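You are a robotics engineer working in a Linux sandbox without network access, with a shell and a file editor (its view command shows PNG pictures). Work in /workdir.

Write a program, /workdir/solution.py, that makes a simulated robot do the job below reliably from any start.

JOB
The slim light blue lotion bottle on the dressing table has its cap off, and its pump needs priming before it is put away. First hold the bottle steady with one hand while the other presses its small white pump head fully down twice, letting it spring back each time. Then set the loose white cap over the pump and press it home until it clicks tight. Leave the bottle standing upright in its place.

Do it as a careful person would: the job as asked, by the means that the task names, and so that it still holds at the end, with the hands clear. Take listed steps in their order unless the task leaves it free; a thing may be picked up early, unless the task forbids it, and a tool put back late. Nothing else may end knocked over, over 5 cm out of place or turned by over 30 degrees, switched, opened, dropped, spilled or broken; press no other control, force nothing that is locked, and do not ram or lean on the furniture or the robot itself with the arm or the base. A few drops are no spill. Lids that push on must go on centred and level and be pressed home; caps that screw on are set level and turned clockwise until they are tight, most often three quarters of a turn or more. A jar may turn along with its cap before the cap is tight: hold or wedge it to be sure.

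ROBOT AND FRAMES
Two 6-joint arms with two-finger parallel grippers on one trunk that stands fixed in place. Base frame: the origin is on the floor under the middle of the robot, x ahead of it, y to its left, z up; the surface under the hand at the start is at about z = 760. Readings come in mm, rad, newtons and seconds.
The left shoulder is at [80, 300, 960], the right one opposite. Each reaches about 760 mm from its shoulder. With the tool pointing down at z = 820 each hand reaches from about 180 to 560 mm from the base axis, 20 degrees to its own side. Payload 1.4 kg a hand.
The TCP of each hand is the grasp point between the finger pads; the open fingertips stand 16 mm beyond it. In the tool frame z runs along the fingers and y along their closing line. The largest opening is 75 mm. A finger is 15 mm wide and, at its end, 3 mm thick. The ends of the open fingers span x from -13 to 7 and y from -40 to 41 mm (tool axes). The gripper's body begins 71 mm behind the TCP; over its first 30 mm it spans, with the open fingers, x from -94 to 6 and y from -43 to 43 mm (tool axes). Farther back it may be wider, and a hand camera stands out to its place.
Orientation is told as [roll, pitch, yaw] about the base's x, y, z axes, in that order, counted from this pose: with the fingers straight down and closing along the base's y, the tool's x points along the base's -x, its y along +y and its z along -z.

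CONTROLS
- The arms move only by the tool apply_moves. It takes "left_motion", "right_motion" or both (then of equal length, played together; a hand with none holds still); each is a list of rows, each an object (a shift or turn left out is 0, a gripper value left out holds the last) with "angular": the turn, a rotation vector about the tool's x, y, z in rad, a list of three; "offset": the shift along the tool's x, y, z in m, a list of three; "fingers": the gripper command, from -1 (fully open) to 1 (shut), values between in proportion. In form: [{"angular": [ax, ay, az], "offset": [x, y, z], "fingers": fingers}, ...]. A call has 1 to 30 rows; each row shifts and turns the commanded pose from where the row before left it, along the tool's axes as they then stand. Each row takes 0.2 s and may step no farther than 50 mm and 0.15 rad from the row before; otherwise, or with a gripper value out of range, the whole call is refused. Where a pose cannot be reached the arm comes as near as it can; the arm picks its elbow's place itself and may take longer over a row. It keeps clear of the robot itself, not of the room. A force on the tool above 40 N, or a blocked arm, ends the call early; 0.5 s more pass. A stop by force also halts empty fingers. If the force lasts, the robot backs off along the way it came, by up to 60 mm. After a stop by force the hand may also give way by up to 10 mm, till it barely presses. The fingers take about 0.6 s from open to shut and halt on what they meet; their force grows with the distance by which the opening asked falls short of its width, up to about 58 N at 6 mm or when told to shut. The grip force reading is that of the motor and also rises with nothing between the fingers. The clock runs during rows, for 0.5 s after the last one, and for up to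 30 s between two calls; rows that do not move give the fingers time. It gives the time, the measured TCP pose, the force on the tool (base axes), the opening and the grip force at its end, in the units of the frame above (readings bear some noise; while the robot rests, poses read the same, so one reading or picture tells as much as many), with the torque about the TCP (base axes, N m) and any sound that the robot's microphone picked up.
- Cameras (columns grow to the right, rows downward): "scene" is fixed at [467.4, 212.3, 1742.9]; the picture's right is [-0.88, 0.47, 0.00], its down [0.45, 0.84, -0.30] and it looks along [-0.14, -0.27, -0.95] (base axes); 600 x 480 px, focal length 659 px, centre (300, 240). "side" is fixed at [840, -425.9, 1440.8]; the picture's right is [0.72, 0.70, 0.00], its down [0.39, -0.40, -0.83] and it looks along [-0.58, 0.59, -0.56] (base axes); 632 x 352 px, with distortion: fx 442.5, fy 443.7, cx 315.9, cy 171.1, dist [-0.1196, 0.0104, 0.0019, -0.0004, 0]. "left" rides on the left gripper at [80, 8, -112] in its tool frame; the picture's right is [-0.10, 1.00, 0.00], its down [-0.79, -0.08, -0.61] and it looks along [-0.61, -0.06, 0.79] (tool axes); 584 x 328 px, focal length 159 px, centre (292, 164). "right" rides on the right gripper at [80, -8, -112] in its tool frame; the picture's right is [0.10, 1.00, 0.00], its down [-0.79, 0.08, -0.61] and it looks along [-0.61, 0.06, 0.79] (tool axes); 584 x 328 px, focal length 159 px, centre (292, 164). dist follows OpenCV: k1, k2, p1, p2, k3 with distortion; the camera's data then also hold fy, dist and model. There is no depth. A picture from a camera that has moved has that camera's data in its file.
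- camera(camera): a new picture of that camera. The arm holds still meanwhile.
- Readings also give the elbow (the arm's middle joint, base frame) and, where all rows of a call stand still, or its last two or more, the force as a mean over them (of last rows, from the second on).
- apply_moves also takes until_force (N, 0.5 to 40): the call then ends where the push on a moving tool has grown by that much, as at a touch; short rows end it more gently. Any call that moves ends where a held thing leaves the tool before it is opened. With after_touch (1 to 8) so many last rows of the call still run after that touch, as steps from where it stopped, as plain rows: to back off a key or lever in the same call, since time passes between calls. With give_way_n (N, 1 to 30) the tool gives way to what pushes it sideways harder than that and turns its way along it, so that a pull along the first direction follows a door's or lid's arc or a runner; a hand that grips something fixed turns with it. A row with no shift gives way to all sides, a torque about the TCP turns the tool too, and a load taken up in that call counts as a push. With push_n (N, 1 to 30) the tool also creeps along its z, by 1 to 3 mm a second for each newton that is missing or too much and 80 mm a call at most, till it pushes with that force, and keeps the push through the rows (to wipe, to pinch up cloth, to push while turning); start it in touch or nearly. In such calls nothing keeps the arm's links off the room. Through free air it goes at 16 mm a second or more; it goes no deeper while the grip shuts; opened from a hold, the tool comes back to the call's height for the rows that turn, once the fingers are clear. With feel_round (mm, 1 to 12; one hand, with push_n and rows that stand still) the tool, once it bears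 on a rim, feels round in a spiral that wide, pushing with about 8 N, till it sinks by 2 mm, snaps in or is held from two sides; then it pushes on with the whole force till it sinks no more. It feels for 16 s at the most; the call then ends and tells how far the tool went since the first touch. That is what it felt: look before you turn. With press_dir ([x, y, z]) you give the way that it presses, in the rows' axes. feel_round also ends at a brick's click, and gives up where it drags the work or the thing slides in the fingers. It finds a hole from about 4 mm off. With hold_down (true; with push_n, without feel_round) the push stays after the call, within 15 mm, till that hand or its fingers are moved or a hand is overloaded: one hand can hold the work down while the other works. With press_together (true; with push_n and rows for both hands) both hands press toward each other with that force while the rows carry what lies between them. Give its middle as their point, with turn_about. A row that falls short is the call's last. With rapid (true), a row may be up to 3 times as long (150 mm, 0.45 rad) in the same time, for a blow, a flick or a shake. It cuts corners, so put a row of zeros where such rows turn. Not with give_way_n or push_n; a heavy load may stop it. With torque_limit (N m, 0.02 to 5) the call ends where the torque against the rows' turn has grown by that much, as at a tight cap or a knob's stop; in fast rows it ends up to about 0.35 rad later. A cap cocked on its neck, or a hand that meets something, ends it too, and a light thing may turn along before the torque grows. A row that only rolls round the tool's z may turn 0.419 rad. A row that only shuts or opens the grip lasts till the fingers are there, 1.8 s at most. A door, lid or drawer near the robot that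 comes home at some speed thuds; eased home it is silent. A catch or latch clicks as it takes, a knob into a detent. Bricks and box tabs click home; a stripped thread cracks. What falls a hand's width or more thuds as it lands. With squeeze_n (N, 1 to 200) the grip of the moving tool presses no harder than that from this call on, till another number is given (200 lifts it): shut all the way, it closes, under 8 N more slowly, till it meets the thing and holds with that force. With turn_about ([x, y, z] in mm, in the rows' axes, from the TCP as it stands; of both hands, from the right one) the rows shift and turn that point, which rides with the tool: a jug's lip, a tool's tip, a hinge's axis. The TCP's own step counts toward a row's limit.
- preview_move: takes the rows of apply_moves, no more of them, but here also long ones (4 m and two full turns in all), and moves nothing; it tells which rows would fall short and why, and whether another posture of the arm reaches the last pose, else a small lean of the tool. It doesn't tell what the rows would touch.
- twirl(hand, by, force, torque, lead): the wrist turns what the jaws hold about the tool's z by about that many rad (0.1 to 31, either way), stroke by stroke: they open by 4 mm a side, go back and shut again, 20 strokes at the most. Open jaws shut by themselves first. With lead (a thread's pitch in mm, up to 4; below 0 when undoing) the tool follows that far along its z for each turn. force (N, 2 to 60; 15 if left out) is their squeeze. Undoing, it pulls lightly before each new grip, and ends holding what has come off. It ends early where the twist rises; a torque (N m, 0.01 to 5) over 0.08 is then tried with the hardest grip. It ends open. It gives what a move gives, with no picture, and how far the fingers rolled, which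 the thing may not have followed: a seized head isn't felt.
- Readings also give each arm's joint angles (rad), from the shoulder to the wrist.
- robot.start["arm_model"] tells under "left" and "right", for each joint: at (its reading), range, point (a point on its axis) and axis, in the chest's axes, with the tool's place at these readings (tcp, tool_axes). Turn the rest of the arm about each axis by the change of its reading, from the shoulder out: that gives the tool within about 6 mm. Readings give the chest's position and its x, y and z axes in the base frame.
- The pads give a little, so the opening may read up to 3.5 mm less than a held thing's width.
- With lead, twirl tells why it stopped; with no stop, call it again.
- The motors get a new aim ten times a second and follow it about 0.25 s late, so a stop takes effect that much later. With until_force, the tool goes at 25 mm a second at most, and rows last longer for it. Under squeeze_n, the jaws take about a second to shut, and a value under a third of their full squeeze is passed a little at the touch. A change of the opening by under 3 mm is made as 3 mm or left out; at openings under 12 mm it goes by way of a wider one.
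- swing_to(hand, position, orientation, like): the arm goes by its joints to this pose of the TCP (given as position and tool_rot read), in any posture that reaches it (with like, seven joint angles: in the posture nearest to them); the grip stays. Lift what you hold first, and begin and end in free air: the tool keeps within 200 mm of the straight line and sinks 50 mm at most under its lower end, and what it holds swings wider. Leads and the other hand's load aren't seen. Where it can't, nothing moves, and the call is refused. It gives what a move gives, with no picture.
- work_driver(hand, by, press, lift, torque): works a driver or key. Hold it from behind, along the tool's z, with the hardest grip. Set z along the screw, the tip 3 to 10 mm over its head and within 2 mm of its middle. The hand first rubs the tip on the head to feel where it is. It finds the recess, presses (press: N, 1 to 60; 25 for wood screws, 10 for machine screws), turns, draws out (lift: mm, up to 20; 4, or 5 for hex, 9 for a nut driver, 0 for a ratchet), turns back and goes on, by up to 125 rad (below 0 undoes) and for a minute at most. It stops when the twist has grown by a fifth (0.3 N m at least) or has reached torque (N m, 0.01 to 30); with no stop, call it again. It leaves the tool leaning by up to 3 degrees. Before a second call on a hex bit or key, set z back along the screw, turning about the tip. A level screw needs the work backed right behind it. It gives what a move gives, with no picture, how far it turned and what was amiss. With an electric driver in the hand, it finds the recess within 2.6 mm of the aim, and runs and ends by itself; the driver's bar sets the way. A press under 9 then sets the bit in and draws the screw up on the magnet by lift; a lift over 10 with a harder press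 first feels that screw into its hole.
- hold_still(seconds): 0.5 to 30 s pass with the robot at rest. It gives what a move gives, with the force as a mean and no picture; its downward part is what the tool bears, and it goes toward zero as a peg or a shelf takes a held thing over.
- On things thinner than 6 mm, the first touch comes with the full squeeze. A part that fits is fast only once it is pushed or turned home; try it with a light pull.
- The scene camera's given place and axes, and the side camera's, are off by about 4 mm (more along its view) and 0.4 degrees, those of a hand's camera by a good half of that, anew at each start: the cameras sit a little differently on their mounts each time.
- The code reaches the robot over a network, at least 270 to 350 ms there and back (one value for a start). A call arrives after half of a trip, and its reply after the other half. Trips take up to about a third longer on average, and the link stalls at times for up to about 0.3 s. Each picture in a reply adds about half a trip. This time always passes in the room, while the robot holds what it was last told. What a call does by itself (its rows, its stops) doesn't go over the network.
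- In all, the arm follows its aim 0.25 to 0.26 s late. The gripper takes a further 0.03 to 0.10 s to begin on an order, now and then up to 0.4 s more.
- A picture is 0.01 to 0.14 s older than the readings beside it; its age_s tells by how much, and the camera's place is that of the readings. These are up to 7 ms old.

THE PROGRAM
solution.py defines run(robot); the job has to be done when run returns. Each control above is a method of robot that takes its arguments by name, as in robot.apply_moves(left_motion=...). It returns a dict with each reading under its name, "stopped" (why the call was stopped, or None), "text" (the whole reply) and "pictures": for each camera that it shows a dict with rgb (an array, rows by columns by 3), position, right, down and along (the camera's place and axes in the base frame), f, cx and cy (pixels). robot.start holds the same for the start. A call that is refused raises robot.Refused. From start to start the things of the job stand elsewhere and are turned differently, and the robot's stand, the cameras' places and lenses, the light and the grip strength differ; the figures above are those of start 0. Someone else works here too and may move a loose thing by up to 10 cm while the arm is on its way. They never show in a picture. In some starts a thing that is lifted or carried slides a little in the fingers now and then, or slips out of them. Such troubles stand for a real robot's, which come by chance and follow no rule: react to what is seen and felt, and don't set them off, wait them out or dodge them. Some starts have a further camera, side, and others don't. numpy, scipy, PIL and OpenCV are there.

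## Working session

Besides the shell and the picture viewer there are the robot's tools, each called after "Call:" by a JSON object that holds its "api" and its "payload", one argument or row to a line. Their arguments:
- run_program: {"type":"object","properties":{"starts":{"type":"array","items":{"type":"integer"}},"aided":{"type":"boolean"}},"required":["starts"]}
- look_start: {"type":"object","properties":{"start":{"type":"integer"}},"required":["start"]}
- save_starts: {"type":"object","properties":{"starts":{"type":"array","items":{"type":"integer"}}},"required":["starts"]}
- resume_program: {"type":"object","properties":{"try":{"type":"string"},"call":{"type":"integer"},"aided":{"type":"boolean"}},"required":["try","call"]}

Start 0 reads:
t: 0.0
left_position: [396.5, 300.6, 884.9]
left_tool_rot: [-0.007, 0.002, 0.0]
left_wrist_force: [-0.4, 0.1, 0.2]
left_ft_torque: [0.0, -0.01, 0.0]
left_width: 75.0
left_grip_force: 0.0
left_joint angles: [-0.005, 0.468, 0.0, 1.627, 1.049, 1.564, -0.005]
left_elbow: [199.0, 301.0, 1196.1]
right_position: [399.1, -299.2, 884.4]
right_tool_rot: [-0.007, -0.007, 0.01]
right_wrist_force: [-0.2, 0.5, -1.1]
right_ft_torque: [0.01, -0.02, -0.01]
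right_width: 75.0
right_grip_force: 0.0
right_joint angles: [0.005, 0.468, 0.0, 1.627, 1.038, 1.578, -0.005]
right_elbow: [199.1, -299.1, 1196.1]
chest position: [0.1, 0.1, 959.9]
chest axes: [[1.0, 0.0, 0.0], [0.0, 1.0, 0.0], [0.0, 0.0, 1.0]]
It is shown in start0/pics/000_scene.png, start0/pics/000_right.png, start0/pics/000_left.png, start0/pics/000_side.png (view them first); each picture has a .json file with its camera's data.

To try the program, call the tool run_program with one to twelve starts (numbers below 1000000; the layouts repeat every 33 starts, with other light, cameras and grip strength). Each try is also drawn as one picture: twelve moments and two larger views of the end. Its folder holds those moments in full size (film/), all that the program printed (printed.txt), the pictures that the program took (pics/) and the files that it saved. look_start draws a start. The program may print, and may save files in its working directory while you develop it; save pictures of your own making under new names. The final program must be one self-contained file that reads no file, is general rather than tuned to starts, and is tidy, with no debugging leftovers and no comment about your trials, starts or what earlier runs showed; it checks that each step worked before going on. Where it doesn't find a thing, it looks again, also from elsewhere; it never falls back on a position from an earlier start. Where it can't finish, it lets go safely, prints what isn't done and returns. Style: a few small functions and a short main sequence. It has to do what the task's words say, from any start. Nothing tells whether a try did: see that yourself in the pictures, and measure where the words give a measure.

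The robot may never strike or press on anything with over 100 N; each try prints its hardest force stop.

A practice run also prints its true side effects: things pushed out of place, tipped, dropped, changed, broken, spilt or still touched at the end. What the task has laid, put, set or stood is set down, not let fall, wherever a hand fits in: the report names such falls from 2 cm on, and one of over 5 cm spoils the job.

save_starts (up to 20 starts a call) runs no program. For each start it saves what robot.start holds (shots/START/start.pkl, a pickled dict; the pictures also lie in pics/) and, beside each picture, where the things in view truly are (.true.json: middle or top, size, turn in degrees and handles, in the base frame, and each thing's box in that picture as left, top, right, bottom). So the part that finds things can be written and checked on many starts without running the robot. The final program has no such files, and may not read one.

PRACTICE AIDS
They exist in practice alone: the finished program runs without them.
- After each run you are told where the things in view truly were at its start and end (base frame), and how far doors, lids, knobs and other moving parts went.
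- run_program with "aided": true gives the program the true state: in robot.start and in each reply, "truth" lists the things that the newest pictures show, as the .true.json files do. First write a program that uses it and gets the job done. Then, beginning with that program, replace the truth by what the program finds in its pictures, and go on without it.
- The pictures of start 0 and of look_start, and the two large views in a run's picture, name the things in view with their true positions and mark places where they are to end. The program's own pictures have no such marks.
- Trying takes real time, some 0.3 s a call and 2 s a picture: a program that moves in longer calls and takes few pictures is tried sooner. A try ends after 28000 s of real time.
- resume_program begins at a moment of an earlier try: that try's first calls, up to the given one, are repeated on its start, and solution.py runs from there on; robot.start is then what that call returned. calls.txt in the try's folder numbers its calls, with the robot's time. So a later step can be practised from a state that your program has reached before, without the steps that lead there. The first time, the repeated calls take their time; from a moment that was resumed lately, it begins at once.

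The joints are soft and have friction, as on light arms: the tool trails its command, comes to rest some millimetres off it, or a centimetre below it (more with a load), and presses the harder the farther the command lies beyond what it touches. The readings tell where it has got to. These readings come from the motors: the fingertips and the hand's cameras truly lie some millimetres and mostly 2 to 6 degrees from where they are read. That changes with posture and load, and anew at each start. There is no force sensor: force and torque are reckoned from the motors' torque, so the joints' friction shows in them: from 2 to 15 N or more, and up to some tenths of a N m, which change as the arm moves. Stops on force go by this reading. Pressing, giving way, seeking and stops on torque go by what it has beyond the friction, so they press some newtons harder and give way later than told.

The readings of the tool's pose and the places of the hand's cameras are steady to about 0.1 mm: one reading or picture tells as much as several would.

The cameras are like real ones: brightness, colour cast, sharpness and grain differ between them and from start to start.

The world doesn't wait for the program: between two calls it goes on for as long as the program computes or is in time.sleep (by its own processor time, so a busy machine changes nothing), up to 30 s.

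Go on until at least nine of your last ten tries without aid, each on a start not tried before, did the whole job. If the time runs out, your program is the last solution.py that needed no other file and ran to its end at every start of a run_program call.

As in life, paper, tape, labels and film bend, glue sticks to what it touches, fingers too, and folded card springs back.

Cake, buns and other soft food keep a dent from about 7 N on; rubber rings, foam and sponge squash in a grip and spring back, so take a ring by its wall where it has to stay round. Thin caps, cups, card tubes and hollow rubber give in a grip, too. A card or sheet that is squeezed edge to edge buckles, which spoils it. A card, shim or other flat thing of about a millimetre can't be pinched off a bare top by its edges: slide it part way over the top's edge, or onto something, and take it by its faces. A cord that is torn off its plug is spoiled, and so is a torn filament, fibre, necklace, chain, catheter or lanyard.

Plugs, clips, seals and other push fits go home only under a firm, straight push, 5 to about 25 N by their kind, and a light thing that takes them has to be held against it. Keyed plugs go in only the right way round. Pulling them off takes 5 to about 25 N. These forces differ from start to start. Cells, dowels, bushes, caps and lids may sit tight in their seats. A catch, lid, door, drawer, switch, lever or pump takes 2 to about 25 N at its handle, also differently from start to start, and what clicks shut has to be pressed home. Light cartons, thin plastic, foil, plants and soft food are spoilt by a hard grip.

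```bash
cd /workdir; ls -laR . | head -50; cat start0/pics/*.json; nproc; python3 -c "import sys,numpy,scipy,cv2;print(sys.version,numpy.__version__,scipy.__version__,cv2.__version__)"
```

```text
.:
total 16
drwxr-xr-x  4 agent agent 4096 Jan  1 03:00 .
drwxr-xr-x 22 root  root  4096 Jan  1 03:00 ..
drwxr-xr-x  2 agent agent 4096 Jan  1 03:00 pics
drwxr-xr-x  3 agent agent 4096 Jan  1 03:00 start0

./pics:
total 8
drwxr-xr-x 2 agent agent 4096 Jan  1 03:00 .
drwxr-xr-x 4 agent agent 4096 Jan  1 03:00 ..

./start0:
total 12
drwxr-xr-x 3 agent agent 4096 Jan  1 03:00 .
drwxr-xr-x 4 agent agent 4096 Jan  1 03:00 ..
drwxr-xr-x 2 agent agent 4096 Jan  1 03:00 pics

./start0/pics:
total 1236
drwxr-xr-x 2 agent agent   4096 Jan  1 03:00 .
drwxr-xr-x 3 agent agent   4096 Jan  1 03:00 ..
-rw-r--r-- 1 agent agent    196 Jan  1  1970 000_left.json
-rw-r--r-- 1 agent agent 278212 Jan  1  1970 000_left.png
-rw-r--r-- 1 agent agent    196 Jan  1  1970 000_right.json
-rw-r--r-- 1 agent agent 249254 Jan  1  1970 000_right.png
-rw-r--r-- 1 agent agent    196 Jan  1  1970 000_scene.json
-rw-r--r-- 1 agent agent 390647 Jan  1  1970 000_scene.png
-rw-r--r-- 1 agent agent    275 Jan  1  1970 000_side.json
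-rw-r--r-- 1 agent agent 315428 Jan  1  1970 000_side.png
{"position": [316.9, 310.5, 996.8], "right": [0.0958, 0.9953, -0.0081], "down": [0.7897, -0.0711, 0.6094], "along": [0.606, -0.0647, -0.7928], "f": 159.3, "cx": 292.0, "cy": 164.0, "age_s": 0.036}{"position": [318.9, -307.2, 996.0], "right": [-0.1095, 0.9939, -0.0066], "down": [0.7828, 0.0904, 0.6156], "along": [0.6125, 0.0622, -0.7881], "f": 159.3, "cx": 292.0, "cy": 164.0, "age_s": 0.04}{"position": [467.4, 212.3, 1742.9], "right": [-0.8831, 0.4691, 0.0], "down": [0.4471, 0.8418, -0.3026], "along": [-0.1419, -0.2672, -0.9531], "f": 659.4, "cx": 300.0, "cy": 240.0, "age_s": 0.023}{"position": [840.0, -425.9, 1440.8], "right": [0.7157, 0.6984, 0.0], "down": [0.3902, -0.3998, -0.8294], "along": [-0.5793, 0.5936, -0.5587], "f": 442.5, "cx": 315.9, "cy": 171.1, "fy": 443.7, "dist": [-0.1196, 0.0104, 0.0019, -0.0004, 0], "model": "radial", "age_s": 0.039}2
3.13.15 (main, Aug  5 2026, 12:25:43) [GCC 15.3.0] 2.3.5 1.16.1 4.12.0
```

View /workdir/start0/pics/000_scene.png

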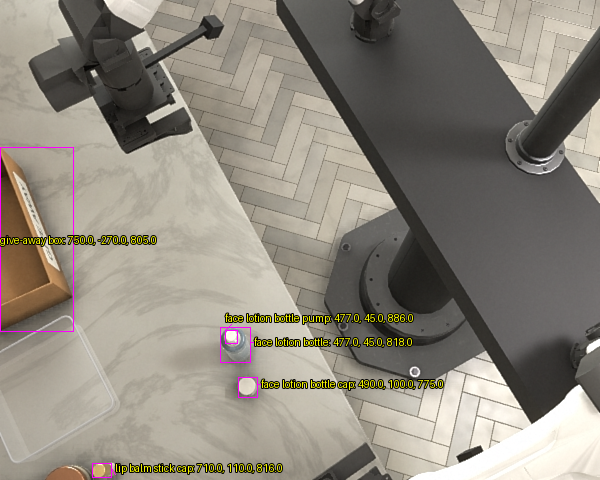

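View /workdir/start0/pics/000_side.png

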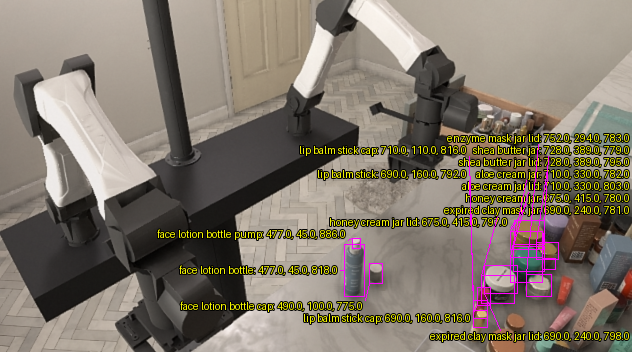

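View /workdir/start0/pics/000_left.png

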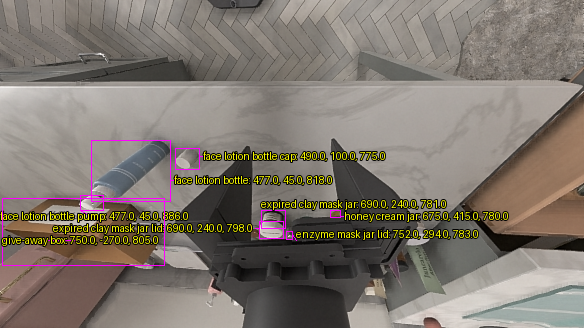

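View /workdir/start0/pics/000_right.png

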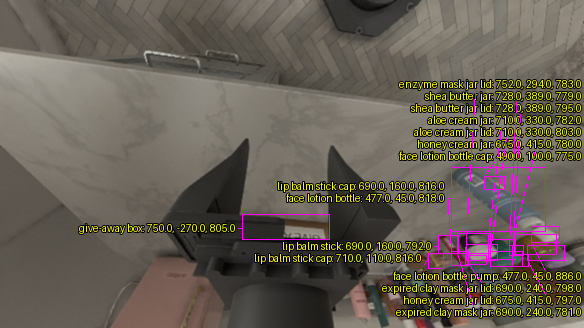

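Call:
{"api": "save_starts", "payload": {
  "starts": [0,1,2,3,4,5,6,7,8,9,10,11,12,13,14,15,16,17,18,19]
}}

```text
shots/0: start.pkl, pics/000_scene.true.json, pics/000_right.true.json, pics/000_left.true.json, pics/000_side.true.json
shots/1: start.pkl, pics/000_scene.true.json, pics/000_right.true.json, pics/000_left.true.json, pics/000_side.true.json
shots/2: start.pkl, pics/000_scene.true.json, pics/000_right.true.json, pics/000_left.true.json, pics/000_side.true.json
shots/3: start.pkl, pics/000_scene.true.json, pics/000_right.true.json, pics/000_left.true.json, pics/000_side.true.json
shots/4: start.pkl, pics/000_scene.true.json, pics/000_right.true.json, pics/000_left.true.json, pics/000_side.true.json
shots/5: start.pkl, pics/000_scene.true.json, pics/000_right.true.json, pics/000_left.true.json, pics/000_side.true.json
shots/6: start.pkl, pics/000_scene.true.json, pics/000_right.true.json, pics/000_left.true.json, pics/000_side.true.json
shots/7: start.pkl, pics/000_scene.true.json, pics/000_right.true.json, pics/000_left.true.json, pics/000_side.true.json
shots/8: start.pkl, pics/000_scene.true.json, pics/000_right.true.json, pics/000_left.true.json, pics/000_side.true.json
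shots/9: start.pkl, pics/000_scene.true.json, pics/000_right.true.json, pics/000_left.true.json, pics/000_side.true.json
shots/10: start.pkl, pics/000_scene.true.json, pics/000_right.true.json, pics/000_left.true.json, pics/000_side.true.json
shots/11: start.pkl, pics/000_scene.true.json, pics/000_right.true.json, pics/000_left.true.json, pics/000_side.true.json
shots/12: start.pkl, pics/000_scene.true.json, pics/000_right.true.json, pics/000_left.true.json, pics/000_side.true.json
shots/13: start.pkl, pics/000_scene.true.json, pics/000_right.true.json, pics/000_left.true.json, pics/000_side.true.json
shots/14: start.pkl, pics/000_scene.true.json, pics/000_right.true.json, pics/000_left.true.json, pics/000_side.true.json
shots/15: start.pkl, pics/000_scene.true.json, pics/000_right.true.json, pics/000_left.true.json, pics/000_side.true.json
shots/16: start.pkl, pics/000_scene.true.json, pics/000_right.true.json, pics/000_left.true.json, pics/000_side.true.json
shots/17: start.pkl, pics/000_scene.true.json, pics/000_right.true.json, pics/000_left.true.json, pics/000_side.true.json
shots/18: start.pkl, pics/000_scene.true.json, pics/000_right.true.json, pics/000_left.true.json, pics/000_side.true.json
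shots/19: start.pkl, pics/000_scene.true.json, pics/000_right.true.json, pics/000_left.true.json, pics/000_side.true.json
```

Call:
{"api": "save_starts", "payload": {
  "starts": [20,21,22,23,24,25,26,27,28,29,30,31,32,33,34,35,36,37,38,39]
}}

```text
shots/20: start.pkl, pics/000_scene.true.json, pics/000_right.true.json, pics/000_left.true.json, pics/000_side.true.json
shots/21: start.pkl, pics/000_scene.true.json, pics/000_right.true.json, pics/000_left.true.json, pics/000_side.true.json
shots/22: start.pkl, pics/000_scene.true.json, pics/000_right.true.json, pics/000_left.true.json, pics/000_side.true.json
shots/23: start.pkl, pics/000_scene.true.json, pics/000_right.true.json, pics/000_left.true.json, pics/000_side.true.json
shots/24: start.pkl, pics/000_scene.true.json, pics/000_right.true.json, pics/000_left.true.json, pics/000_side.true.json
shots/25: start.pkl, pics/000_scene.true.json, pics/000_right.true.json, pics/000_left.true.json, pics/000_side.true.json
shots/26: start.pkl, pics/000_scene.true.json, pics/000_right.true.json, pics/000_left.true.json, pics/000_side.true.json
shots/27: start.pkl, pics/000_scene.true.json, pics/000_right.true.json, pics/000_left.true.json, pics/000_side.true.json
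shots/28: start.pkl, pics/000_scene.true.json, pics/000_right.true.json, pics/000_left.true.json, pics/000_side.true.json
shots/29: start.pkl, pics/000_scene.true.json, pics/000_right.true.json, pics/000_left.true.json, pics/000_side.true.json
shots/30: start.pkl, pics/000_scene.true.json, pics/000_right.true.json, pics/000_left.true.json, pics/000_side.true.json
shots/31: start.pkl, pics/000_scene.true.json, pics/000_right.true.json, pics/000_left.true.json, pics/000_side.true.json
shots/32: start.pkl, pics/000_scene.true.json, pics/000_right.true.json, pics/000_left.true.json, pics/000_side.true.json
shots/33: start.pkl, pics/000_scene.true.json, pics/000_right.true.json, pics/000_left.true.json, pics/000_side.true.json
shots/34: start.pkl, pics/000_scene.true.json, pics/000_right.true.json, pics/000_left.true.json, pics/000_side.true.json
shots/35: start.pkl, pics/000_scene.true.json, pics/000_right.true.json, pics/000_left.true.json, pics/000_side.true.json
shots/36: start.pkl, pics/000_scene.true.json, pics/000_right.true.json, pics/000_left.true.json, pics/000_side.true.json
shots/37: start.pkl, pics/000_scene.true.json, pics/000_right.true.json, pics/000_left.true.json, pics/000_side.true.json
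shots/38: start.pkl, pics/000_scene.true.json, pics/000_right.true.json, pics/000_left.true.json, pics/000_side.true.json
shots/39: start.pkl, pics/000_scene.true.json, pics/000_right.true.json, pics/000_left.true.json, pics/000_side.true.json
```

```bash
cd /workdir; ls shots/0 shots/0/pics; cat shots/0/pics/000_scene.true.json; python3 -c "
import pickle
d=pickle.load(open('shots/0/start.pkl','rb'))
for k,v in d.items():
    if k=='pictures':
        for c,p in v.items(): print(c,{a:(b if a!='rgb' else b.shape) for a,b in p.items()})
    else: print(k,':',v)
"
```

```text
shots/0:
pics
start.pkl

shots/0/pics:
000_left.json
000_left.png
000_left.true.json
000_right.json
000_right.png
000_right.true.json
000_scene.json
000_scene.png
000_scene.true.json
000_side.json
000_side.png
000_side.true.json
{"time_s": 0.0, "things": [{"name": "face lotion bottle", "centre": [477.0, 45.0, 818.0], "size": [34.0, 34.0, 116.0], "yaw": -167.0, "tilt": 0, "foot_top_z": [760.0, 876.0], "box": [220, 327, 250, 362]}, {"name": "face lotion bottle pump", "centre": [477.0, 45.0, 886.0], "handles": [[477.0, 45.0, 893.0]], "moves": "slides", "axis": [0.0, 0.0, -1.0], "now": -0.0, "shut_open": [0.0, 4.0], "box": [225, 330, 237, 343]}, {"name": "face lotion bottle cap", "centre": [490.0, 100.0, 775.0], "size": [25.0, 25.0, 30.0], "yaw": -90.0, "tilt": 0, "foot_top_z": [760.0, 790.0], "box": [238, 377, 257, 397]}, {"name": "expired clay mask jar lid", "centre": [690.0, 240.0, 798.0], "size": [58.0, 58.0, 15.0], "yaw": -90.0, "tilt": 0, "foot_top_z": [791.0, 806.0]}, {"name": "honey cream jar lid", "centre": [675.0, 415.0, 797.0], "size": [62.0, 62.0, 12.0], "yaw": -75.0, "tilt": 0, "foot_top_z": [791.0, 803.0]}, {"name": "expired clay mask jar", "centre": [690.0, 240.0, 781.0], "size": [58.0, 57.0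, 42.0], "yaw": -90.0, "tilt": 0, "foot_top_z": [760.0, 802.0]}, {"name": "honey cream jar", "centre": [675.0, 415.0, 780.0], "size": [62.0, 61.0, 40.0], "yaw": -75.0, "tilt": 0, "foot_top_z": [760.0, 799.0]}, {"name": "aloe cream jar lid", "centre": [710.0, 330.0, 803.0], "size": [58.0, 58.0, 19.0], "yaw": -15.0, "tilt": 0, "foot_top_z": [794.0, 813.0]}, {"name": "aloe cream jar", "centre": [710.0, 330.0, 782.0], "size": [58.0, 57.0, 44.0], "yaw": -15.0, "tilt": 0, "foot_top_z": [760.0, 804.0]}, {"name": "lip balm stick cap", "centre": [690.0, 160.0, 816.0], "size": [17.0, 17.0, 27.0], "yaw": -90.0, "tilt": 0, "foot_top_z": [802.0, 829.0]}, {"name": "lip balm stick", "centre": [690.0, 160.0, 792.0], "size": [17.0, 17.0, 64.0], "yaw": -90.0, "tilt": 0, "foot_top_z": [760.0, 824.0]}, {"name": "shea butter jar lid", "centre": [728.0, 389.0, 795.0], "size": [44.0, 44.0, 12.0], "yaw": -16.0, "tilt": 0, "foot_top_z": [789.0, 801.0]}, {"name": "shea butter jar", "centre": [728.0, 389.0, 779.0], "size": [44.0, 43.0, 37.0], "yaw": -16.0, "tilt": 0, "foot_top_z": [760.0, 797.0]}, {"name": "give-away box", "centre": [750.0, -270.0, 805.0], "size": [240.0, 180.0, 90.0], "yaw": -92.0, "tilt": 0, "foot_top_z": [760.0, 850.0], "box": [0, 147, 73, 331]}, {"name": "enzyme mask jar lid", "centre": [752.0, 294.0, 783.0], "size": [44.0, 44.0, 14.0], "yaw": 5.0, "tilt": 0, "foot_top_z": [776.0, 790.0]}, {"name": "lip balm stick cap", "centre": [710.0, 110.0, 816.0], "size": [17.0, 17.0, 27.0], "yaw": -70.0, "tilt": 0, "foot_top_z": [802.0, 829.0], "box": [92, 463, 111, 477]}]}stopped : None
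text : t: 0.0
left_position: [396.5, 300.6, 884.9]
left_tool_rot: [-0.007, 0.002, 0.0]
left_wrist_force: [-0.4, 0.1, 0.2]
left_ft_torque: [0.0, -0.01, 0.0]
left_width: 75.0
left_grip_force: 0.0
left_joint angles: [-0.005, 0.468, 0.0, 1.627, 1.049, 1.564, -0.005]
left_elbow: [199.0, 301.0, 1196.1]
right_position: [399.1, -299.2, 884.4]
right_tool_rot: [-0.007, -0.007, 0.01]
right_wrist_force: [-0.2, 0.5, -1.1]
right_ft_torque: [0.01, -0.02, -0.01]
right_width: 75.0
right_grip_force: 0.0
right_joint angles: [0.005, 0.468, 0.0, 1.627, 1.038, 1.578, -0.005]
right_elbow: [199.1, -299.1, 1196.1]
chest position: [0.1, 0.1, 959.9]
chest axes: [[1.0, 0.0, 0.0], [0.0, 1.0, 0.0], [0.0, 0.0, 1.0]]
t : 0.0
left_position : [396.5, 300.6, 884.9]
left_tool_rot : [-0.007, 0.002, 0.0]
left_wrist_force : [-0.4, 0.1, 0.2]
left_ft_torque : [0.0, -0.01, 0.0]
left_width : 75.0
left_grip_force : 0.0
left_joint angles : [-0.005, 0.468, 0.0, 1.627, 1.049, 1.564, -0.005]
left_elbow : [199.0, 301.0, 1196.1]
right_position : [399.1, -299.2, 884.4]
right_tool_rot : [-0.007, -0.007, 0.01]
right_wrist_force : [-0.2, 0.5, -1.1]
right_ft_torque : [0.01, -0.02, -0.01]
right_width : 75.0
right_grip_force : 0.0
right_joint angles : [0.005, 0.468, 0.0, 1.627, 1.038, 1.578, -0.005]
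right_elbow : [199.1, -299.1, 1196.1]
chest position : [0.1, 0.1, 959.9]
chest axes : [[1.0, 0.0, 0.0], [0.0, 1.0, 0.0], [0.0, 0.0, 1.0]]
scene {'position': array([ 467.4,  212.3, 1742.9]), 'right': array([-0.8831,  0.4691,  0.    ]), 'down': array([ 0.4471,  0.8418, -0.3026]), 'along': array([-0.1419, -0.2672, -0.9531]), 'f': 659.4, 'cx': 300.0, 'cy': 240.0, 'age_s': 0.023, 'rgb': (480, 600, 3)}
right {'position': array([ 318.9, -307.2,  996. ]), 'right': array([-0.1095,  0.9939, -0.0066]), 'down': array([0.7828, 0.0904, 0.6156]), 'along': array([ 0.6125,  0.0622, -0.7881]), 'f': 159.3, 'cx': 292.0, 'cy': 164.0, 'age_s': 0.04, 'rgb': (328, 584, 3)}
left {'position': array([316.9, 310.5, 996.8]), 'right': array([ 0.0958,  0.9953, -0.0081]), 'down': array([ 0.7897, -0.0711,  0.6094]), 'along': array([ 0.606 , -0.0647, -0.7928]), 'f': 159.3, 'cx': 292.0, 'cy': 164.0, 'age_s': 0.036, 'rgb': (328, 584, 3)}
side {'position': array([ 840. , -425.9, 1440.8]), 'right': array([0.7157, 0.6984, 0.    ]), 'down': array([ 0.3902, -0.3998, -0.8294]), 'along': array([-0.5793,  0.5936, -0.5587]), 'f': 442.5, 'cx': 315.9, 'cy': 171.1, 'fy': 443.7, 'dist': array([-0.1196,  0.0104,  0.0019, -0.0004,  0.    ]), 'model': 'radial', 'age_s': 0.039, 'rgb': (352, 632, 3)}
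arm_model : {'left': {'at': [-0.00524, 0.4674, 0.0, 1.627, 1.04929, 1.56294, -0.00506], 'range': [[-2.58309, 3.01942], [-1.53589, 2.05949], [0.0, 0.0], [0.03491, 3.05433], [-1.53589, 1.53589], [0.03491, 3.10669], [-2.05949, 2.05949]], 'point': [[60.0, 300.0, -40.9], [80.0, 300.1, 0.0], [80.0, 300.1, 0.0], [198.9, 300.7, 235.7], [441.1, 302.0, 165.2], [480.5, 302.2, 91.1], [440.9, 301.7, 55.9]], 'axis': [[0.0, 0.0, -1.0], [-0.0053, 1.0, 0.0], [0.0, 0.0, 0.0], [-0.0053, 1.0, 0.0], [-0.0053, 1.0, 0.0], [1.0, 0.0053, -0.0021], [0.002, 0.0078, 1.0]], 'slides': [False, False, False, False, False, False, False], 'tcp': [396.6, 300.7, -75.0], 'tool_axes': [[-1.0, -0.0003, 0.002], [-0.0003, 1.0, -0.0078], [-0.002, -0.0078, -1.0]]}, 'right': {'at': [0.00576, 0.46775, 0.0, 1.627, 1.03917, 1.57708, -0.00506], 'range': [[-2.58309, 3.01942], [-1.53589, 2.05949], [0.0, 0.0], [0.03491, 3.05433], [-1.53589, 1.53589], [0.03491, 3.10669], [-2.05949, 2.05949]], 'point': [[60.0, -300.0, -40.9], [80.0, -299.9, 0.0], [80.0, -299.9, 0.0], [199.0, -299.2, 235.6], [441.2, -297.8, 165.0], [481.2, -297.6, 91.3], [442.0, -298.0, 55.7]], 'axis': [[0.0, 0.0, 1.0], [-0.0057, 1.0, 0.0], [0.0, 0.0, 0.0], [-0.0057, 1.0, 0.0], [-0.0057, 1.0, 0.0], [-1.0, -0.0057, -0.0078], [0.0078, -0.0063, -1.0]], 'slides': [False, False, False, False, False, False, False], 'tcp': [399.1, -299.3, -75.6], 'tool_axes': [[-0.9999, -0.0107, -0.0077], [-0.0107, 0.9999, -0.0064], [0.0078, -0.0063, -1.0]]}}
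```

```bash
cd /workdir; cat > summ.py <<'E'
import pickle,json,glob,numpy as np
for s in range(40):
    d=pickle.load(open(f'shots/{s}/start.pkl','rb'))
    th={}
    for f in glob.glob(f'shots/{s}/pics/*.true.json'):
        for t in json.load(open(f))['things']:
            th.setdefault(t['name'],t)
    b=th.get('face lotion bottle');c=th.get('face lotion bottle cap');p=th.get('face lotion bottle pump')
    sc=d['pictures']['scene']
    print(s,b['centre'],b['size'],b['foot_top_z'],'|',p['handles'],p['shut_open'],'|',c['centre'],c['size'],c['tilt'],'| L',d['left_position'],'R',d['right_position'],d['chest position'],list(d['pictures']),sc['position'],sc['f'],sc['rgb'].shape)
E
python3 summ.py
python3 -c "
from PIL import Image
import pickle
for part in range(3):
  W=Image.new('RGB',(2000,1200))
  for i in range(12):
    s=part*12+i
    d=pickle.load(open(f'shots/{s}/start.pkl','rb'))
    W.paste(Image.fromarray(d['pictures']['scene']['rgb']).resize((500,400)),((i%4)*500,(i//4)*400))
  W.save(f'/tmp/m{part}.png')
"
```

```text
0 [477.0, 45.0, 818.0] [34.0, 34.0, 116.0] [760.0, 876.0] | [[477.0, 45.0, 893.0]] [0.0, 4.0] | [490.0, 100.0, 775.0] [25.0, 25.0, 30.0] 0 | L [396.5, 300.6, 884.9] R [399.1, -299.2, 884.4] [0.1, 0.1, 959.9] ['scene', 'right', 'left', 'side'] [ 467.4  212.3 1742.9] 659.4 (480, 600, 3)
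1 [449.0, 39.0, 818.0] [34.0, 34.0, 116.0] [760.0, 876.0] | [[449.0, 39.0, 893.0]] [0.0, 4.0] | [490.0, 100.0, 775.0] [25.0, 25.0, 30.0] 0 | L [394.5, 300.3, 887.1] R [397.4, -302.5, 884.4] [0.1, 0.0, 960.2] ['scene', 'right', 'left', 'side'] [ 154.9   37.7 1759.6] 659.4 (480, 600, 3)
2 [369.0, -144.0, 818.0] [34.0, 34.0, 116.0] [760.0, 876.0] | [[369.0, -144.0, 893.0]] [0.0, 4.0] | [440.0, 50.0, 775.0] [25.0, 25.0, 30.0] 0 | L [395.2, 302.6, 886.8] R [397.6, -303.2, 884.4] [-0.1, 0.1, 959.9] ['scene', 'right', 'left', 'side'] [  48.8  -53.  1762.6] 659.4 (480, 600, 3)
3 [432.0, -73.0, 818.0] [34.0, 34.0, 116.0] [760.0, 876.0] | [[432.0, -73.0, 893.0]] [0.0, 4.0] | [440.0, 50.0, 775.0] [25.0, 25.0, 30.0] 0 | L [397.1, 298.2, 883.9] R [398.9, -302.7, 884.6] [0.1, 0.1, 960.0] ['scene', 'right', 'left', 'side'] [ 104.3    4.  1759.1] 659.4 (480, 600, 3)
4 [526.0, -175.0, 818.0] [34.0, 34.0, 116.0] [760.0, 876.0] | [[526.0, -175.0, 893.0]] [0.0, 4.0] | [540.0, 50.0, 775.0] [25.0, 25.0, 30.0] 0 | L [396.3, 301.8, 885.4] R [398.2, -298.6, 884.8] [0.0, 0.1, 960.0] ['scene', 'right', 'left', 'side'] [ 244.8  159.  1742.5] 558.8 (480, 600, 3)
5 [591.0, 119.0, 818.0] [34.0, 34.0, 116.0] [760.0, 876.0] | [[591.0, 119.0, 893.0]] [0.0, 4.0] | [540.0, 100.0, 775.0] [25.0, 25.0, 30.0] 0 | L [397.9, 302.3, 885.5] R [398.6, -303.2, 884.4] [-0.1, 0.2, 960.0] ['scene', 'right', 'left', 'side'] [ 248.5    6.3 1758. ] 659.4 (480, 600, 3)
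6 [564.0, 73.0, 818.0] [34.0, 34.0, 116.0] [760.0, 876.0] | [[564.0, 73.0, 893.0]] [0.0, 4.0] | [490.0, 100.0, 775.0] [25.0, 25.0, 30.0] 0 | L [398.1, 299.4, 885.6] R [396.9, -300.0, 884.4] [0.0, -0.3, 959.9] ['scene', 'right', 'left', 'side'] [ 161.6   77.6 1732. ] 659.4 (480, 600, 3)
7 [550.0, 9.0, 818.0] [34.0, 34.0, 116.0] [760.0, 876.0] | [[550.0, 9.0, 893.0]] [0.0, 4.0] | [440.0, 50.0, 775.0] [25.0, 25.0, 30.0] 0 | L [394.7, 299.5, 886.9] R [399.2, -299.7, 884.1] [-0.1, -0.2, 960.0] ['scene', 'right', 'left', 'side'] [ 316.1 -122.2 1766.1] 640.9 (480, 600, 3)
8 [538.0, -13.0, 818.0] [34.0, 34.0, 116.0] [760.0, 876.0] | [[538.0, -13.0, 893.0]] [0.0, 4.0] | [440.0, 0.0, 775.0] [25.0, 25.0, 30.0] 0 | L [397.1, 302.7, 886.1] R [398.6, -300.6, 884.5] [0.1, -0.0, 960.0] ['scene', 'right', 'left', 'side'] [ 232.   -98.7 1760.5] 659.4 (480, 600, 3)
9 [542.0, -31.0, 818.0] [34.0, 34.0, 116.0] [760.0, 876.0] | [[542.0, -31.0, 893.0]] [0.0, 4.0] | [440.0, 0.0, 775.0] [25.0, 25.0, 30.0] 0 | L [399.4, 298.8, 885.7] R [398.0, -298.8, 884.9] [0.0, -0.0, 960.0] ['scene', 'right', 'left', 'side'] [  90.4 -100.1 1716.2] 659.4 (480, 600, 3)
10 [506.0, 18.0, 818.0] [34.0, 34.0, 116.0] [760.0, 876.0] | [[506.0, 18.0, 893.0]] [0.0, 4.0] | [490.0, 100.0, 775.0] [25.0, 25.0, 30.0] 0 | L [396.6, 299.4, 885.1] R [394.1, -299.6, 884.4] [-0.0, -0.1, 959.9] ['scene', 'right', 'left', 'side'] [ 262.2   65.9 1765.3] 659.4 (480, 600, 3)
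11 [563.0, -151.0, 818.0] [34.0, 34.0, 116.0] [760.0, 876.0] | [[563.0, -151.0, 893.0]] [0.0, 4.0] | [540.0, 50.0, 775.0] [25.0, 25.0, 30.0] 0 | L [396.6, 303.4, 884.9] R [397.5, -302.9, 884.3] [0.1, 0.1, 960.0] ['scene', 'right', 'left', 'side'] [ 152.7   32.9 1728.5] 659.4 (480, 600, 3)
12 [455.0, -28.0, 818.0] [34.0, 34.0, 116.0] [760.0, 876.0] | [[455.0, -28.0, 893.0]] [0.0, 4.0] | [440.0, 100.0, 775.0] [25.0, 25.0, 30.0] 0 | L [393.6, 302.2, 893.7] R [396.9, -302.2, 884.1] [0.1, -0.1, 960.1] ['scene', 'right', 'left', 'side'] [ 2.3050e+02 -4.0000e-01  1.7794e+03] 659.4 (480, 600, 3)
13 [576.0, -91.0, 818.0] [34.0, 34.0, 116.0] [760.0, 876.0] | [[576.0, -91.0, 893.0]] [0.0, 4.0] | [490.0, 0.0, 775.0] [25.0, 25.0, 30.0] 0 | L [398.5, 297.9, 884.4] R [397.0, -303.5, 884.5] [0.1, -0.1, 960.1] ['scene', 'right', 'left', 'side'] [ 176.4  146.9 1724.4] 642.5 (480, 600, 3)
14 [524.0, -16.0, 818.0] [34.0, 34.0, 116.0] [760.0, 876.0] | [[524.0, -16.0, 893.0]] [0.0, 4.0] | [540.0, 50.0, 775.0] [25.0, 25.0, 30.0] 0 | L [398.8, 303.1, 885.6] R [397.3, -299.7, 884.4] [0.1, -0.0, 960.1] ['scene', 'right', 'left', 'side'] [ 273.3  171.3 1748.5] 659.4 (480, 600, 3)
15 [422.0, -18.0, 818.0] [34.0, 34.0, 116.0] [760.0, 876.0] | [[422.0, -18.0, 893.0]] [0.0, 4.0] | [440.0, 50.0, 775.0] [25.0, 25.0, 30.0] 0 | L [397.6, 303.0, 885.9] R [398.0, -300.4, 884.6] [-0.2, 0.0, 960.0] ['scene', 'right', 'left', 'side'] [ 174.  -162.6 1763.3] 659.4 (480, 600, 3)
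16 [546.0, 88.0, 818.0] [34.0, 34.0, 116.0] [760.0, 876.0] | [[546.0, 88.0, 893.0]] [0.0, 4.0] | [490.0, 100.0, 775.0] [25.0, 25.0, 30.0] 0 | L [399.0, 303.0, 886.7] R [394.8, -300.0, 885.7] [0.1, 0.0, 960.0] ['scene', 'right', 'left', 'side'] [ 249.7  137.3 1751.3] 659.4 (480, 600, 3)
17 [510.0, -64.0, 818.0] [34.0, 34.0, 116.0] [760.0, 876.0] | [[510.0, -64.0, 893.0]] [0.0, 4.0] | [540.0, 50.0, 775.0] [25.0, 25.0, 30.0] 0 | L [398.1, 297.1, 885.7] R [396.9, -301.0, 884.3] [-0.1, -0.2, 960.0] ['scene', 'right', 'left', 'side'] [ 260.8   59.9 1761.8] 659.4 (480, 600, 3)
18 [432.0, -92.0, 818.0] [34.0, 34.0, 116.0] [760.0, 876.0] | [[432.0, -92.0, 893.0]] [0.0, 4.0] | [490.0, 50.0, 775.0] [25.0, 25.0, 30.0] 0 | L [397.3, 300.7, 885.8] R [397.8, -300.5, 884.6] [0.2, -0.0, 960.0] ['scene', 'right', 'left', 'side'] [ 316.5 -168.1 1765.9] 579.5 (480, 600, 3)
19 [564.0, 46.0, 818.0] [34.0, 34.0, 116.0] [760.0, 876.0] | [[564.0, 46.0, 893.0]] [0.0, 4.0] | [490.0, 50.0, 775.0] [25.0, 25.0, 30.0] 0 | L [398.9, 301.3, 885.1] R [396.6, -302.7, 884.3] [0.1, 0.1, 960.0] ['scene', 'right', 'left', 'side'] [ 178.8  153.8 1728.4] 659.4 (480, 600, 3)
20 [420.0, 49.0, 818.0] [34.0, 34.0, 116.0] [760.0, 876.0] | [[420.0, 49.0, 893.0]] [0.0, 4.0] | [490.0, 50.0, 775.0] [25.0, 25.0, 30.0] 0 | L [396.3, 300.9, 884.8] R [396.6, -301.6, 884.1] [0.0, -0.0, 960.1] ['scene', 'right', 'left', 'side'] [ 553.9  196.4 1727.7] 659.4 (480, 600, 3)
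21 [439.0, -74.0, 818.0] [34.0, 34.0, 116.0] [760.0, 876.0] | [[439.0, -74.0, 893.0]] [0.0, 4.0] | [490.0, 100.0, 775.0] [25.0, 25.0, 30.0] 0 | L [398.4, 298.3, 885.7] R [398.5, -299.2, 884.2] [-0.0, 0.1, 960.1] ['scene', 'right', 'left', 'side'] [ 241.8    7.2 1775.6] 659.4 (480, 600, 3)
22 [425.0, -53.0, 818.0] [34.0, 34.0, 116.0] [760.0, 876.0] | [[425.0, -53.0, 893.0]] [0.0, 4.0] | [490.0, 0.0, 775.0] [25.0, 25.0, 30.0] 0 | L [398.7, 303.2, 884.6] R [396.9, -302.6, 884.3] [0.0, -0.1, 960.1] ['scene', 'right', 'left', 'side'] [  77.7   78.4 1740.7] 659.4 (480, 600, 3)
23 [363.0, 76.0, 818.0] [34.0, 34.0, 116.0] [760.0, 876.0] | [[363.0, 76.0, 893.0]] [0.0, 4.0] | [440.0, 100.0, 775.0] [25.0, 25.0, 30.0] 0 | L [394.1, 297.4, 887.0] R [397.4, -300.8, 884.4] [0.1, -0.1, 959.9] ['scene', 'right', 'left', 'side'] [ 140.3  207.7 1756.8] 659.4 (480, 600, 3)
24 [503.0, -9.0, 818.0] [34.0, 34.0, 116.0] [760.0, 876.0] | [[503.0, -9.0, 893.0]] [0.0, 4.0] | [540.0, 50.0, 775.0] [25.0, 25.0, 30.0] 0 | L [397.0, 302.7, 885.0] R [399.3, -302.5, 884.9] [0.0, -0.1, 960.0] ['scene', 'right', 'left', 'side'] [ 307.5 -173.1 1755.8] 632.2 (480, 600, 3)
25 [412.0, 7.0, 818.0] [34.0, 34.0, 116.0] [760.0, 876.0] | [[412.0, 7.0, 893.0]] [0.0, 4.0] | [490.0, 50.0, 775.0] [25.0, 25.0, 30.0] 0 | L [399.8, 302.8, 885.4] R [396.7, -299.5, 884.0] [-0.1, -0.0, 960.1] ['scene', 'right', 'left', 'side'] [  47.5   76.4 1732.1] 659.4 (480, 600, 3)
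26 [393.0, -74.0, 818.0] [34.0, 34.0, 116.0] [760.0, 876.0] | [[393.0, -74.0, 893.0]] [0.0, 4.0] | [490.0, 50.0, 775.0] [25.0, 25.0, 30.0] 0 | L [398.0, 299.4, 885.4] R [393.5, -303.2, 884.2] [-0.0, -0.1, 960.2] ['scene', 'right', 'left', 'side'] [ 236.3  279.8 1731.3] 659.4 (480, 600, 3)
27 [601.0, 32.0, 818.0] [34.0, 34.0, 116.0] [760.0, 876.0] | [[601.0, 32.0, 893.0]] [0.0, 4.0] | [490.0, 50.0, 775.0] [25.0, 25.0, 30.0] 0 | L [396.8, 301.0, 884.5] R [398.3, -303.1, 883.3] [-0.1, -0.0, 960.2] ['scene', 'right', 'left', 'side'] [ 247.1 -135.5 1747.7] 639.0 (480, 600, 3)
28 [364.0, -109.0, 818.0] [34.0, 34.0, 116.0] [760.0, 876.0] | [[364.0, -109.0, 893.0]] [0.0, 4.0] | [440.0, 50.0, 775.0] [25.0, 25.0, 30.0] 0 | L [397.3, 300.9, 885.4] R [398.2, -302.6, 884.5] [-0.2, 0.0, 960.0] ['scene', 'right', 'left', 'side'] [ 224.8   17.4 1798.6] 595.5 (480, 600, 3)
29 [411.0, -60.0, 818.0] [34.0, 34.0, 116.0] [760.0, 876.0] | [[411.0, -60.0, 893.0]] [0.0, 4.0] | [490.0, 50.0, 775.0] [25.0, 25.0, 30.0] 0 | L [397.8, 297.9, 884.9] R [394.1, -299.5, 884.1] [0.0, -0.2, 960.0] ['scene', 'right', 'left', 'side'] [ 167.5  -59.1 1765.7] 659.4 (480, 600, 3)
30 [554.0, -155.0, 818.0] [34.0, 34.0, 116.0] [760.0, 876.0] | [[554.0, -155.0, 893.0]] [0.0, 4.0] | [540.0, 50.0, 775.0] [25.0, 25.0, 30.0] 0 | L [393.8, 298.1, 887.7] R [397.2, -302.3, 884.6] [-0.0, 0.0, 960.0] ['scene', 'right', 'left', 'side'] [ 261.4  257.3 1714.3] 659.4 (480, 600, 3)
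31 [398.0, -30.0, 818.0] [34.0, 34.0, 116.0] [760.0, 876.0] | [[398.0, -30.0, 893.0]] [0.0, 4.0] | [490.0, 100.0, 775.0] [25.0, 25.0, 30.0] 0 | L [398.0, 298.8, 884.6] R [396.6, -303.3, 884.2] [0.0, 0.0, 960.0] ['scene', 'right', 'left', 'side'] [ 320.3   60.7 1784.5] 659.4 (480, 600, 3)
32 [552.0, 3.0, 818.0] [34.0, 34.0, 116.0] [760.0, 876.0] | [[552.0, 3.0, 893.0]] [0.0, 4.0] | [440.0, 50.0, 775.0] [25.0, 25.0, 30.0] 0 | L [397.7, 300.0, 885.0] R [398.4, -299.9, 884.5] [0.0, -0.0, 960.1] ['scene', 'right', 'left', 'side'] [ 234.6  -10.4 1763.7] 659.4 (480, 600, 3)
33 [477.0, 45.0, 818.0] [34.0, 34.0, 116.0] [760.0, 876.0] | [[477.0, 45.0, 893.0]] [0.0, 4.0] | [490.0, 100.0, 775.0] [25.0, 25.0, 30.0] 0 | L [397.0, 299.3, 885.5] R [399.3, -303.0, 884.5] [-0.2, -0.1, 960.1] ['scene', 'right', 'left', 'side'] [ 339.7   57.7 1778.4] 659.4 (480, 600, 3)
34 [449.0, 39.0, 818.0] [34.0, 34.0, 116.0] [760.0, 876.0] | [[449.0, 39.0, 893.0]] [0.0, 4.0] | [490.0, 100.0, 775.0] [25.0, 25.0, 30.0] 0 | L [394.0, 301.4, 887.1] R [397.3, -300.4, 884.5] [-0.1, -0.0, 959.8] ['scene', 'right', 'left', 'side'] [ 130.3  -32.4 1752.5] 659.4 (480, 600, 3)
35 [369.0, -144.0, 818.0] [34.0, 34.0, 116.0] [760.0, 876.0] | [[369.0, -144.0, 893.0]] [0.0, 4.0] | [440.0, 50.0, 775.0] [25.0, 25.0, 30.0] 0 | L [395.9, 300.8, 887.0] R [397.9, -299.4, 884.7] [0.0, -0.1, 960.1] ['scene', 'right', 'left', 'side'] [ 486.6  -92.6 1765.7] 659.4 (480, 600, 3)
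36 [432.0, -73.0, 818.0] [34.0, 34.0, 116.0] [760.0, 876.0] | [[432.0, -73.0, 893.0]] [0.0, 4.0] | [440.0, 50.0, 775.0] [25.0, 25.0, 30.0] 0 | L [397.2, 298.3, 883.9] R [398.9, -302.5, 884.4] [-0.0, -0.1, 959.9] ['scene', 'right', 'left', 'side'] [ 339.7 -142.3 1775.5] 584.1 (480, 600, 3)
37 [526.0, -175.0, 818.0] [34.0, 34.0, 116.0] [760.0, 876.0] | [[526.0, -175.0, 893.0]] [0.0, 4.0] | [540.0, 50.0, 775.0] [25.0, 25.0, 30.0] 0 | L [396.9, 298.9, 885.2] R [398.3, -298.6, 884.6] [-0.0, -0.1, 960.0] ['scene', 'right', 'left', 'side'] [ 290.3 -129.7 1755.4] 659.4 (480, 600, 3)
38 [591.0, 119.0, 818.0] [34.0, 34.0, 116.0] [760.0, 876.0] | [[591.0, 119.0, 893.0]] [0.0, 4.0] | [540.0, 100.0, 775.0] [25.0, 25.0, 30.0] 0 | L [397.6, 302.4, 885.5] R [398.7, -303.3, 884.6] [-0.0, -0.1, 960.0] ['scene', 'right', 'left', 'side'] [ 172.5  -29.5 1732.3] 659.4 (480, 600, 3)
39 [564.0, 73.0, 818.0] [34.0, 34.0, 116.0] [760.0, 876.0] | [[564.0, 73.0, 893.0]] [0.0, 4.0] | [490.0, 100.0, 775.0] [25.0, 25.0, 30.0] 0 | L [398.2, 299.5, 885.4] R [397.0, -300.1, 884.3] [0.0, 0.1, 959.8] ['scene', 'right', 'left', 'side'] [ 281.  -213.9 1735.7] 576.2 (480, 600, 3)
```

```bash
cd /workdir; ls; ls /tmp/m*.png
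```

```text
pics
shots
start0
summ.py
/tmp/m0.png
/tmp/m1.png
/tmp/m2.png
```

View /tmp/m0.png

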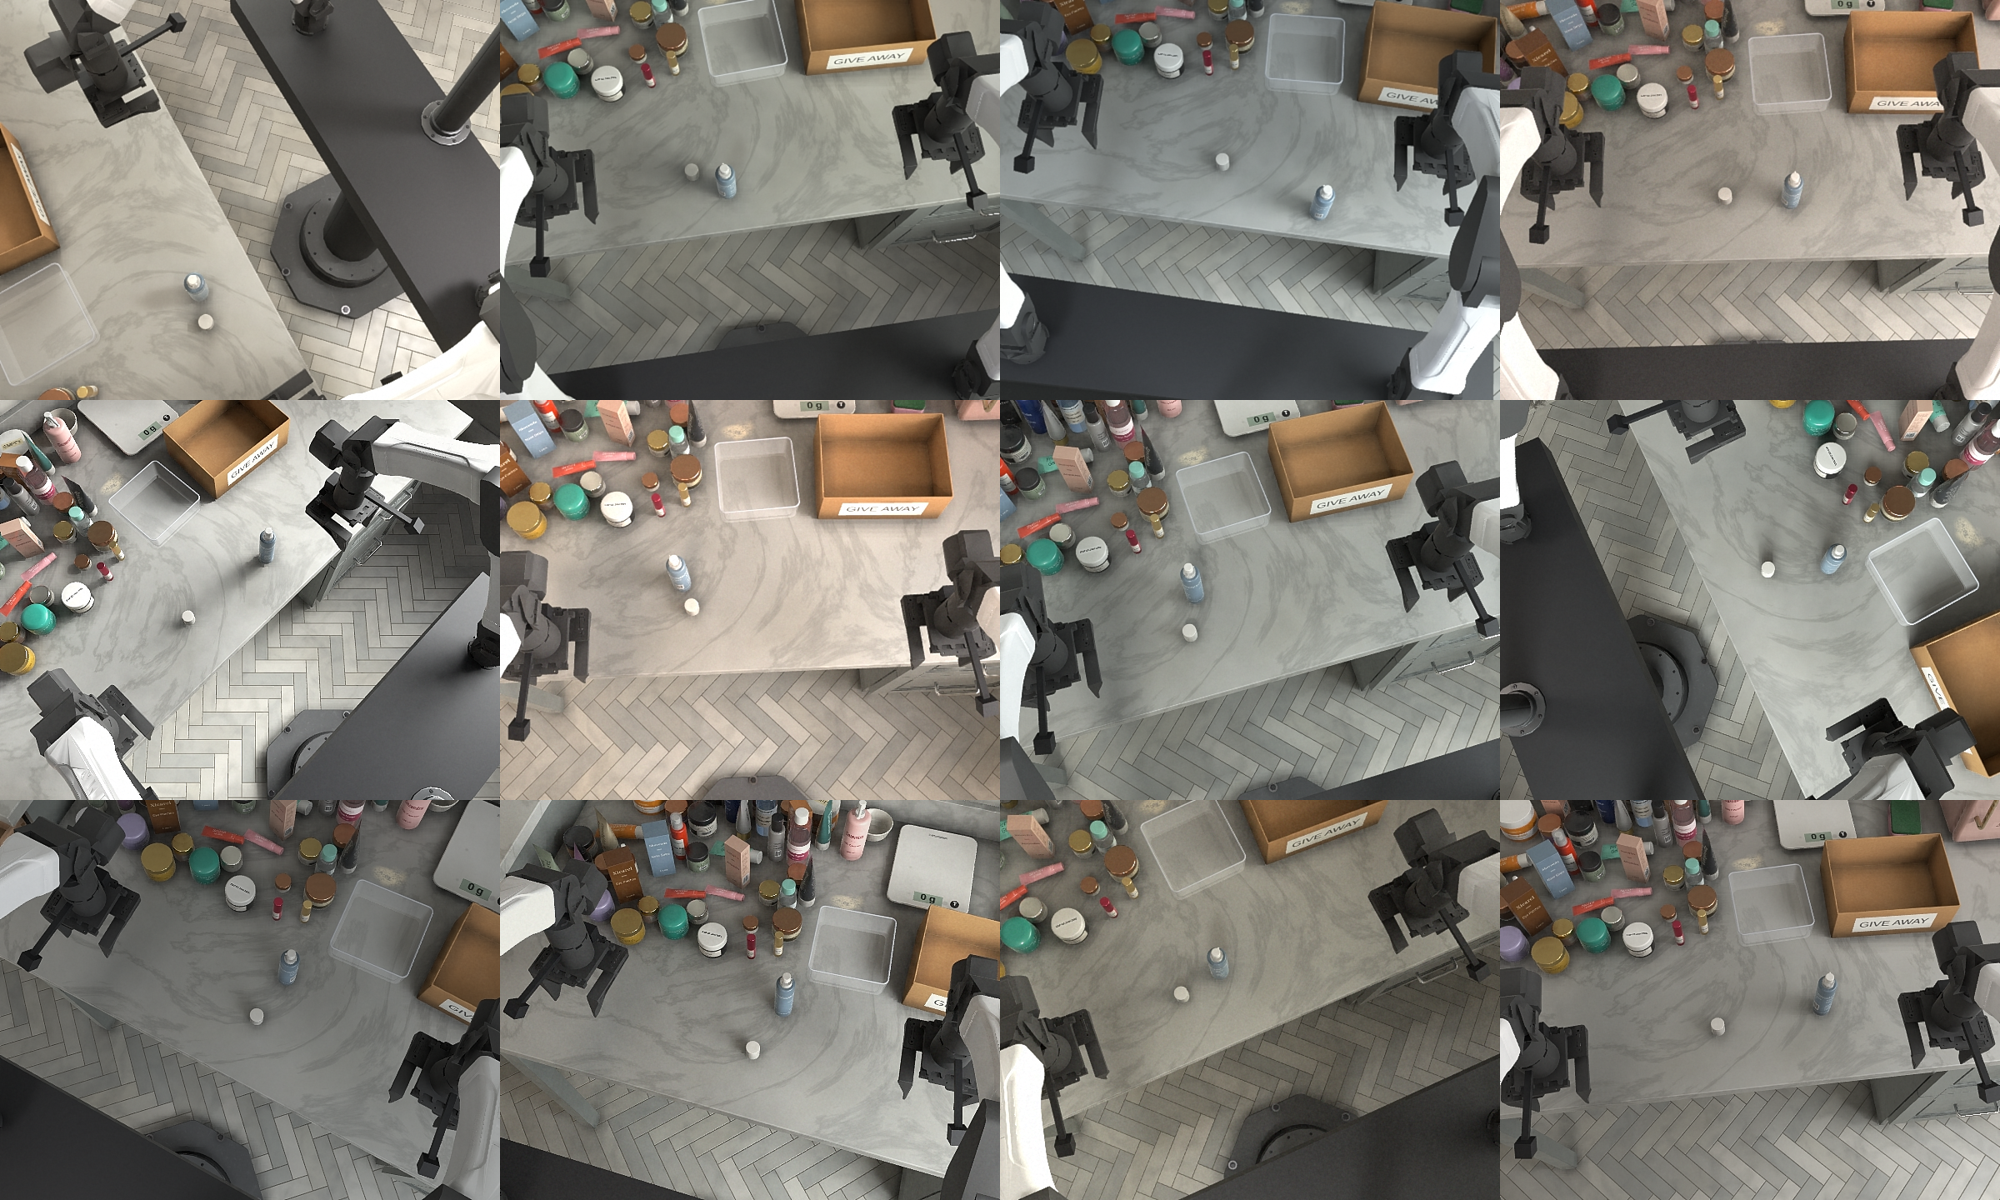

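```bash
cd /workdir; mkdir -p dev; cat > dev/zoom.py <<'E'
import pickle,json,sys,numpy as np,cv2
rows=[]
for s in [0,1,2,3,4,5,8,10]:
    d=pickle.load(open(f'shots/{s}/start.pkl','rb'))
    row=[]
    for cam in ['scene','side','left','right']:
        th={t['name']:t for t in json.load(open(f'shots/{s}/pics/000_{cam}.true.json'))['things']}
        for n in ['face lotion bottle','face lotion bottle cap']:
            b=th.get(n,{}).get('box')
            if b is None: row.append(np.zeros((200,200,3),np.uint8));continue
            cx,cy=(b[0]+b[2])/2,(b[1]+b[3])/2
            r=int(max(b[2]-b[0],b[3]-b[1])*0.5+10)
            im=cv2.getRectSubPix(d['pictures'][cam]['rgb'],(2*r,2*r),(cx,cy))
            row.append(cv2.resize(im,(200,200),interpolation=cv2.INTER_CUBIC))
    rows.append(np.hstack(row))
cv2.imwrite('/tmp/z.png',np.vstack(rows)[...,::-1])
E
python3 dev/zoom.py
```

```text
(no output)
```

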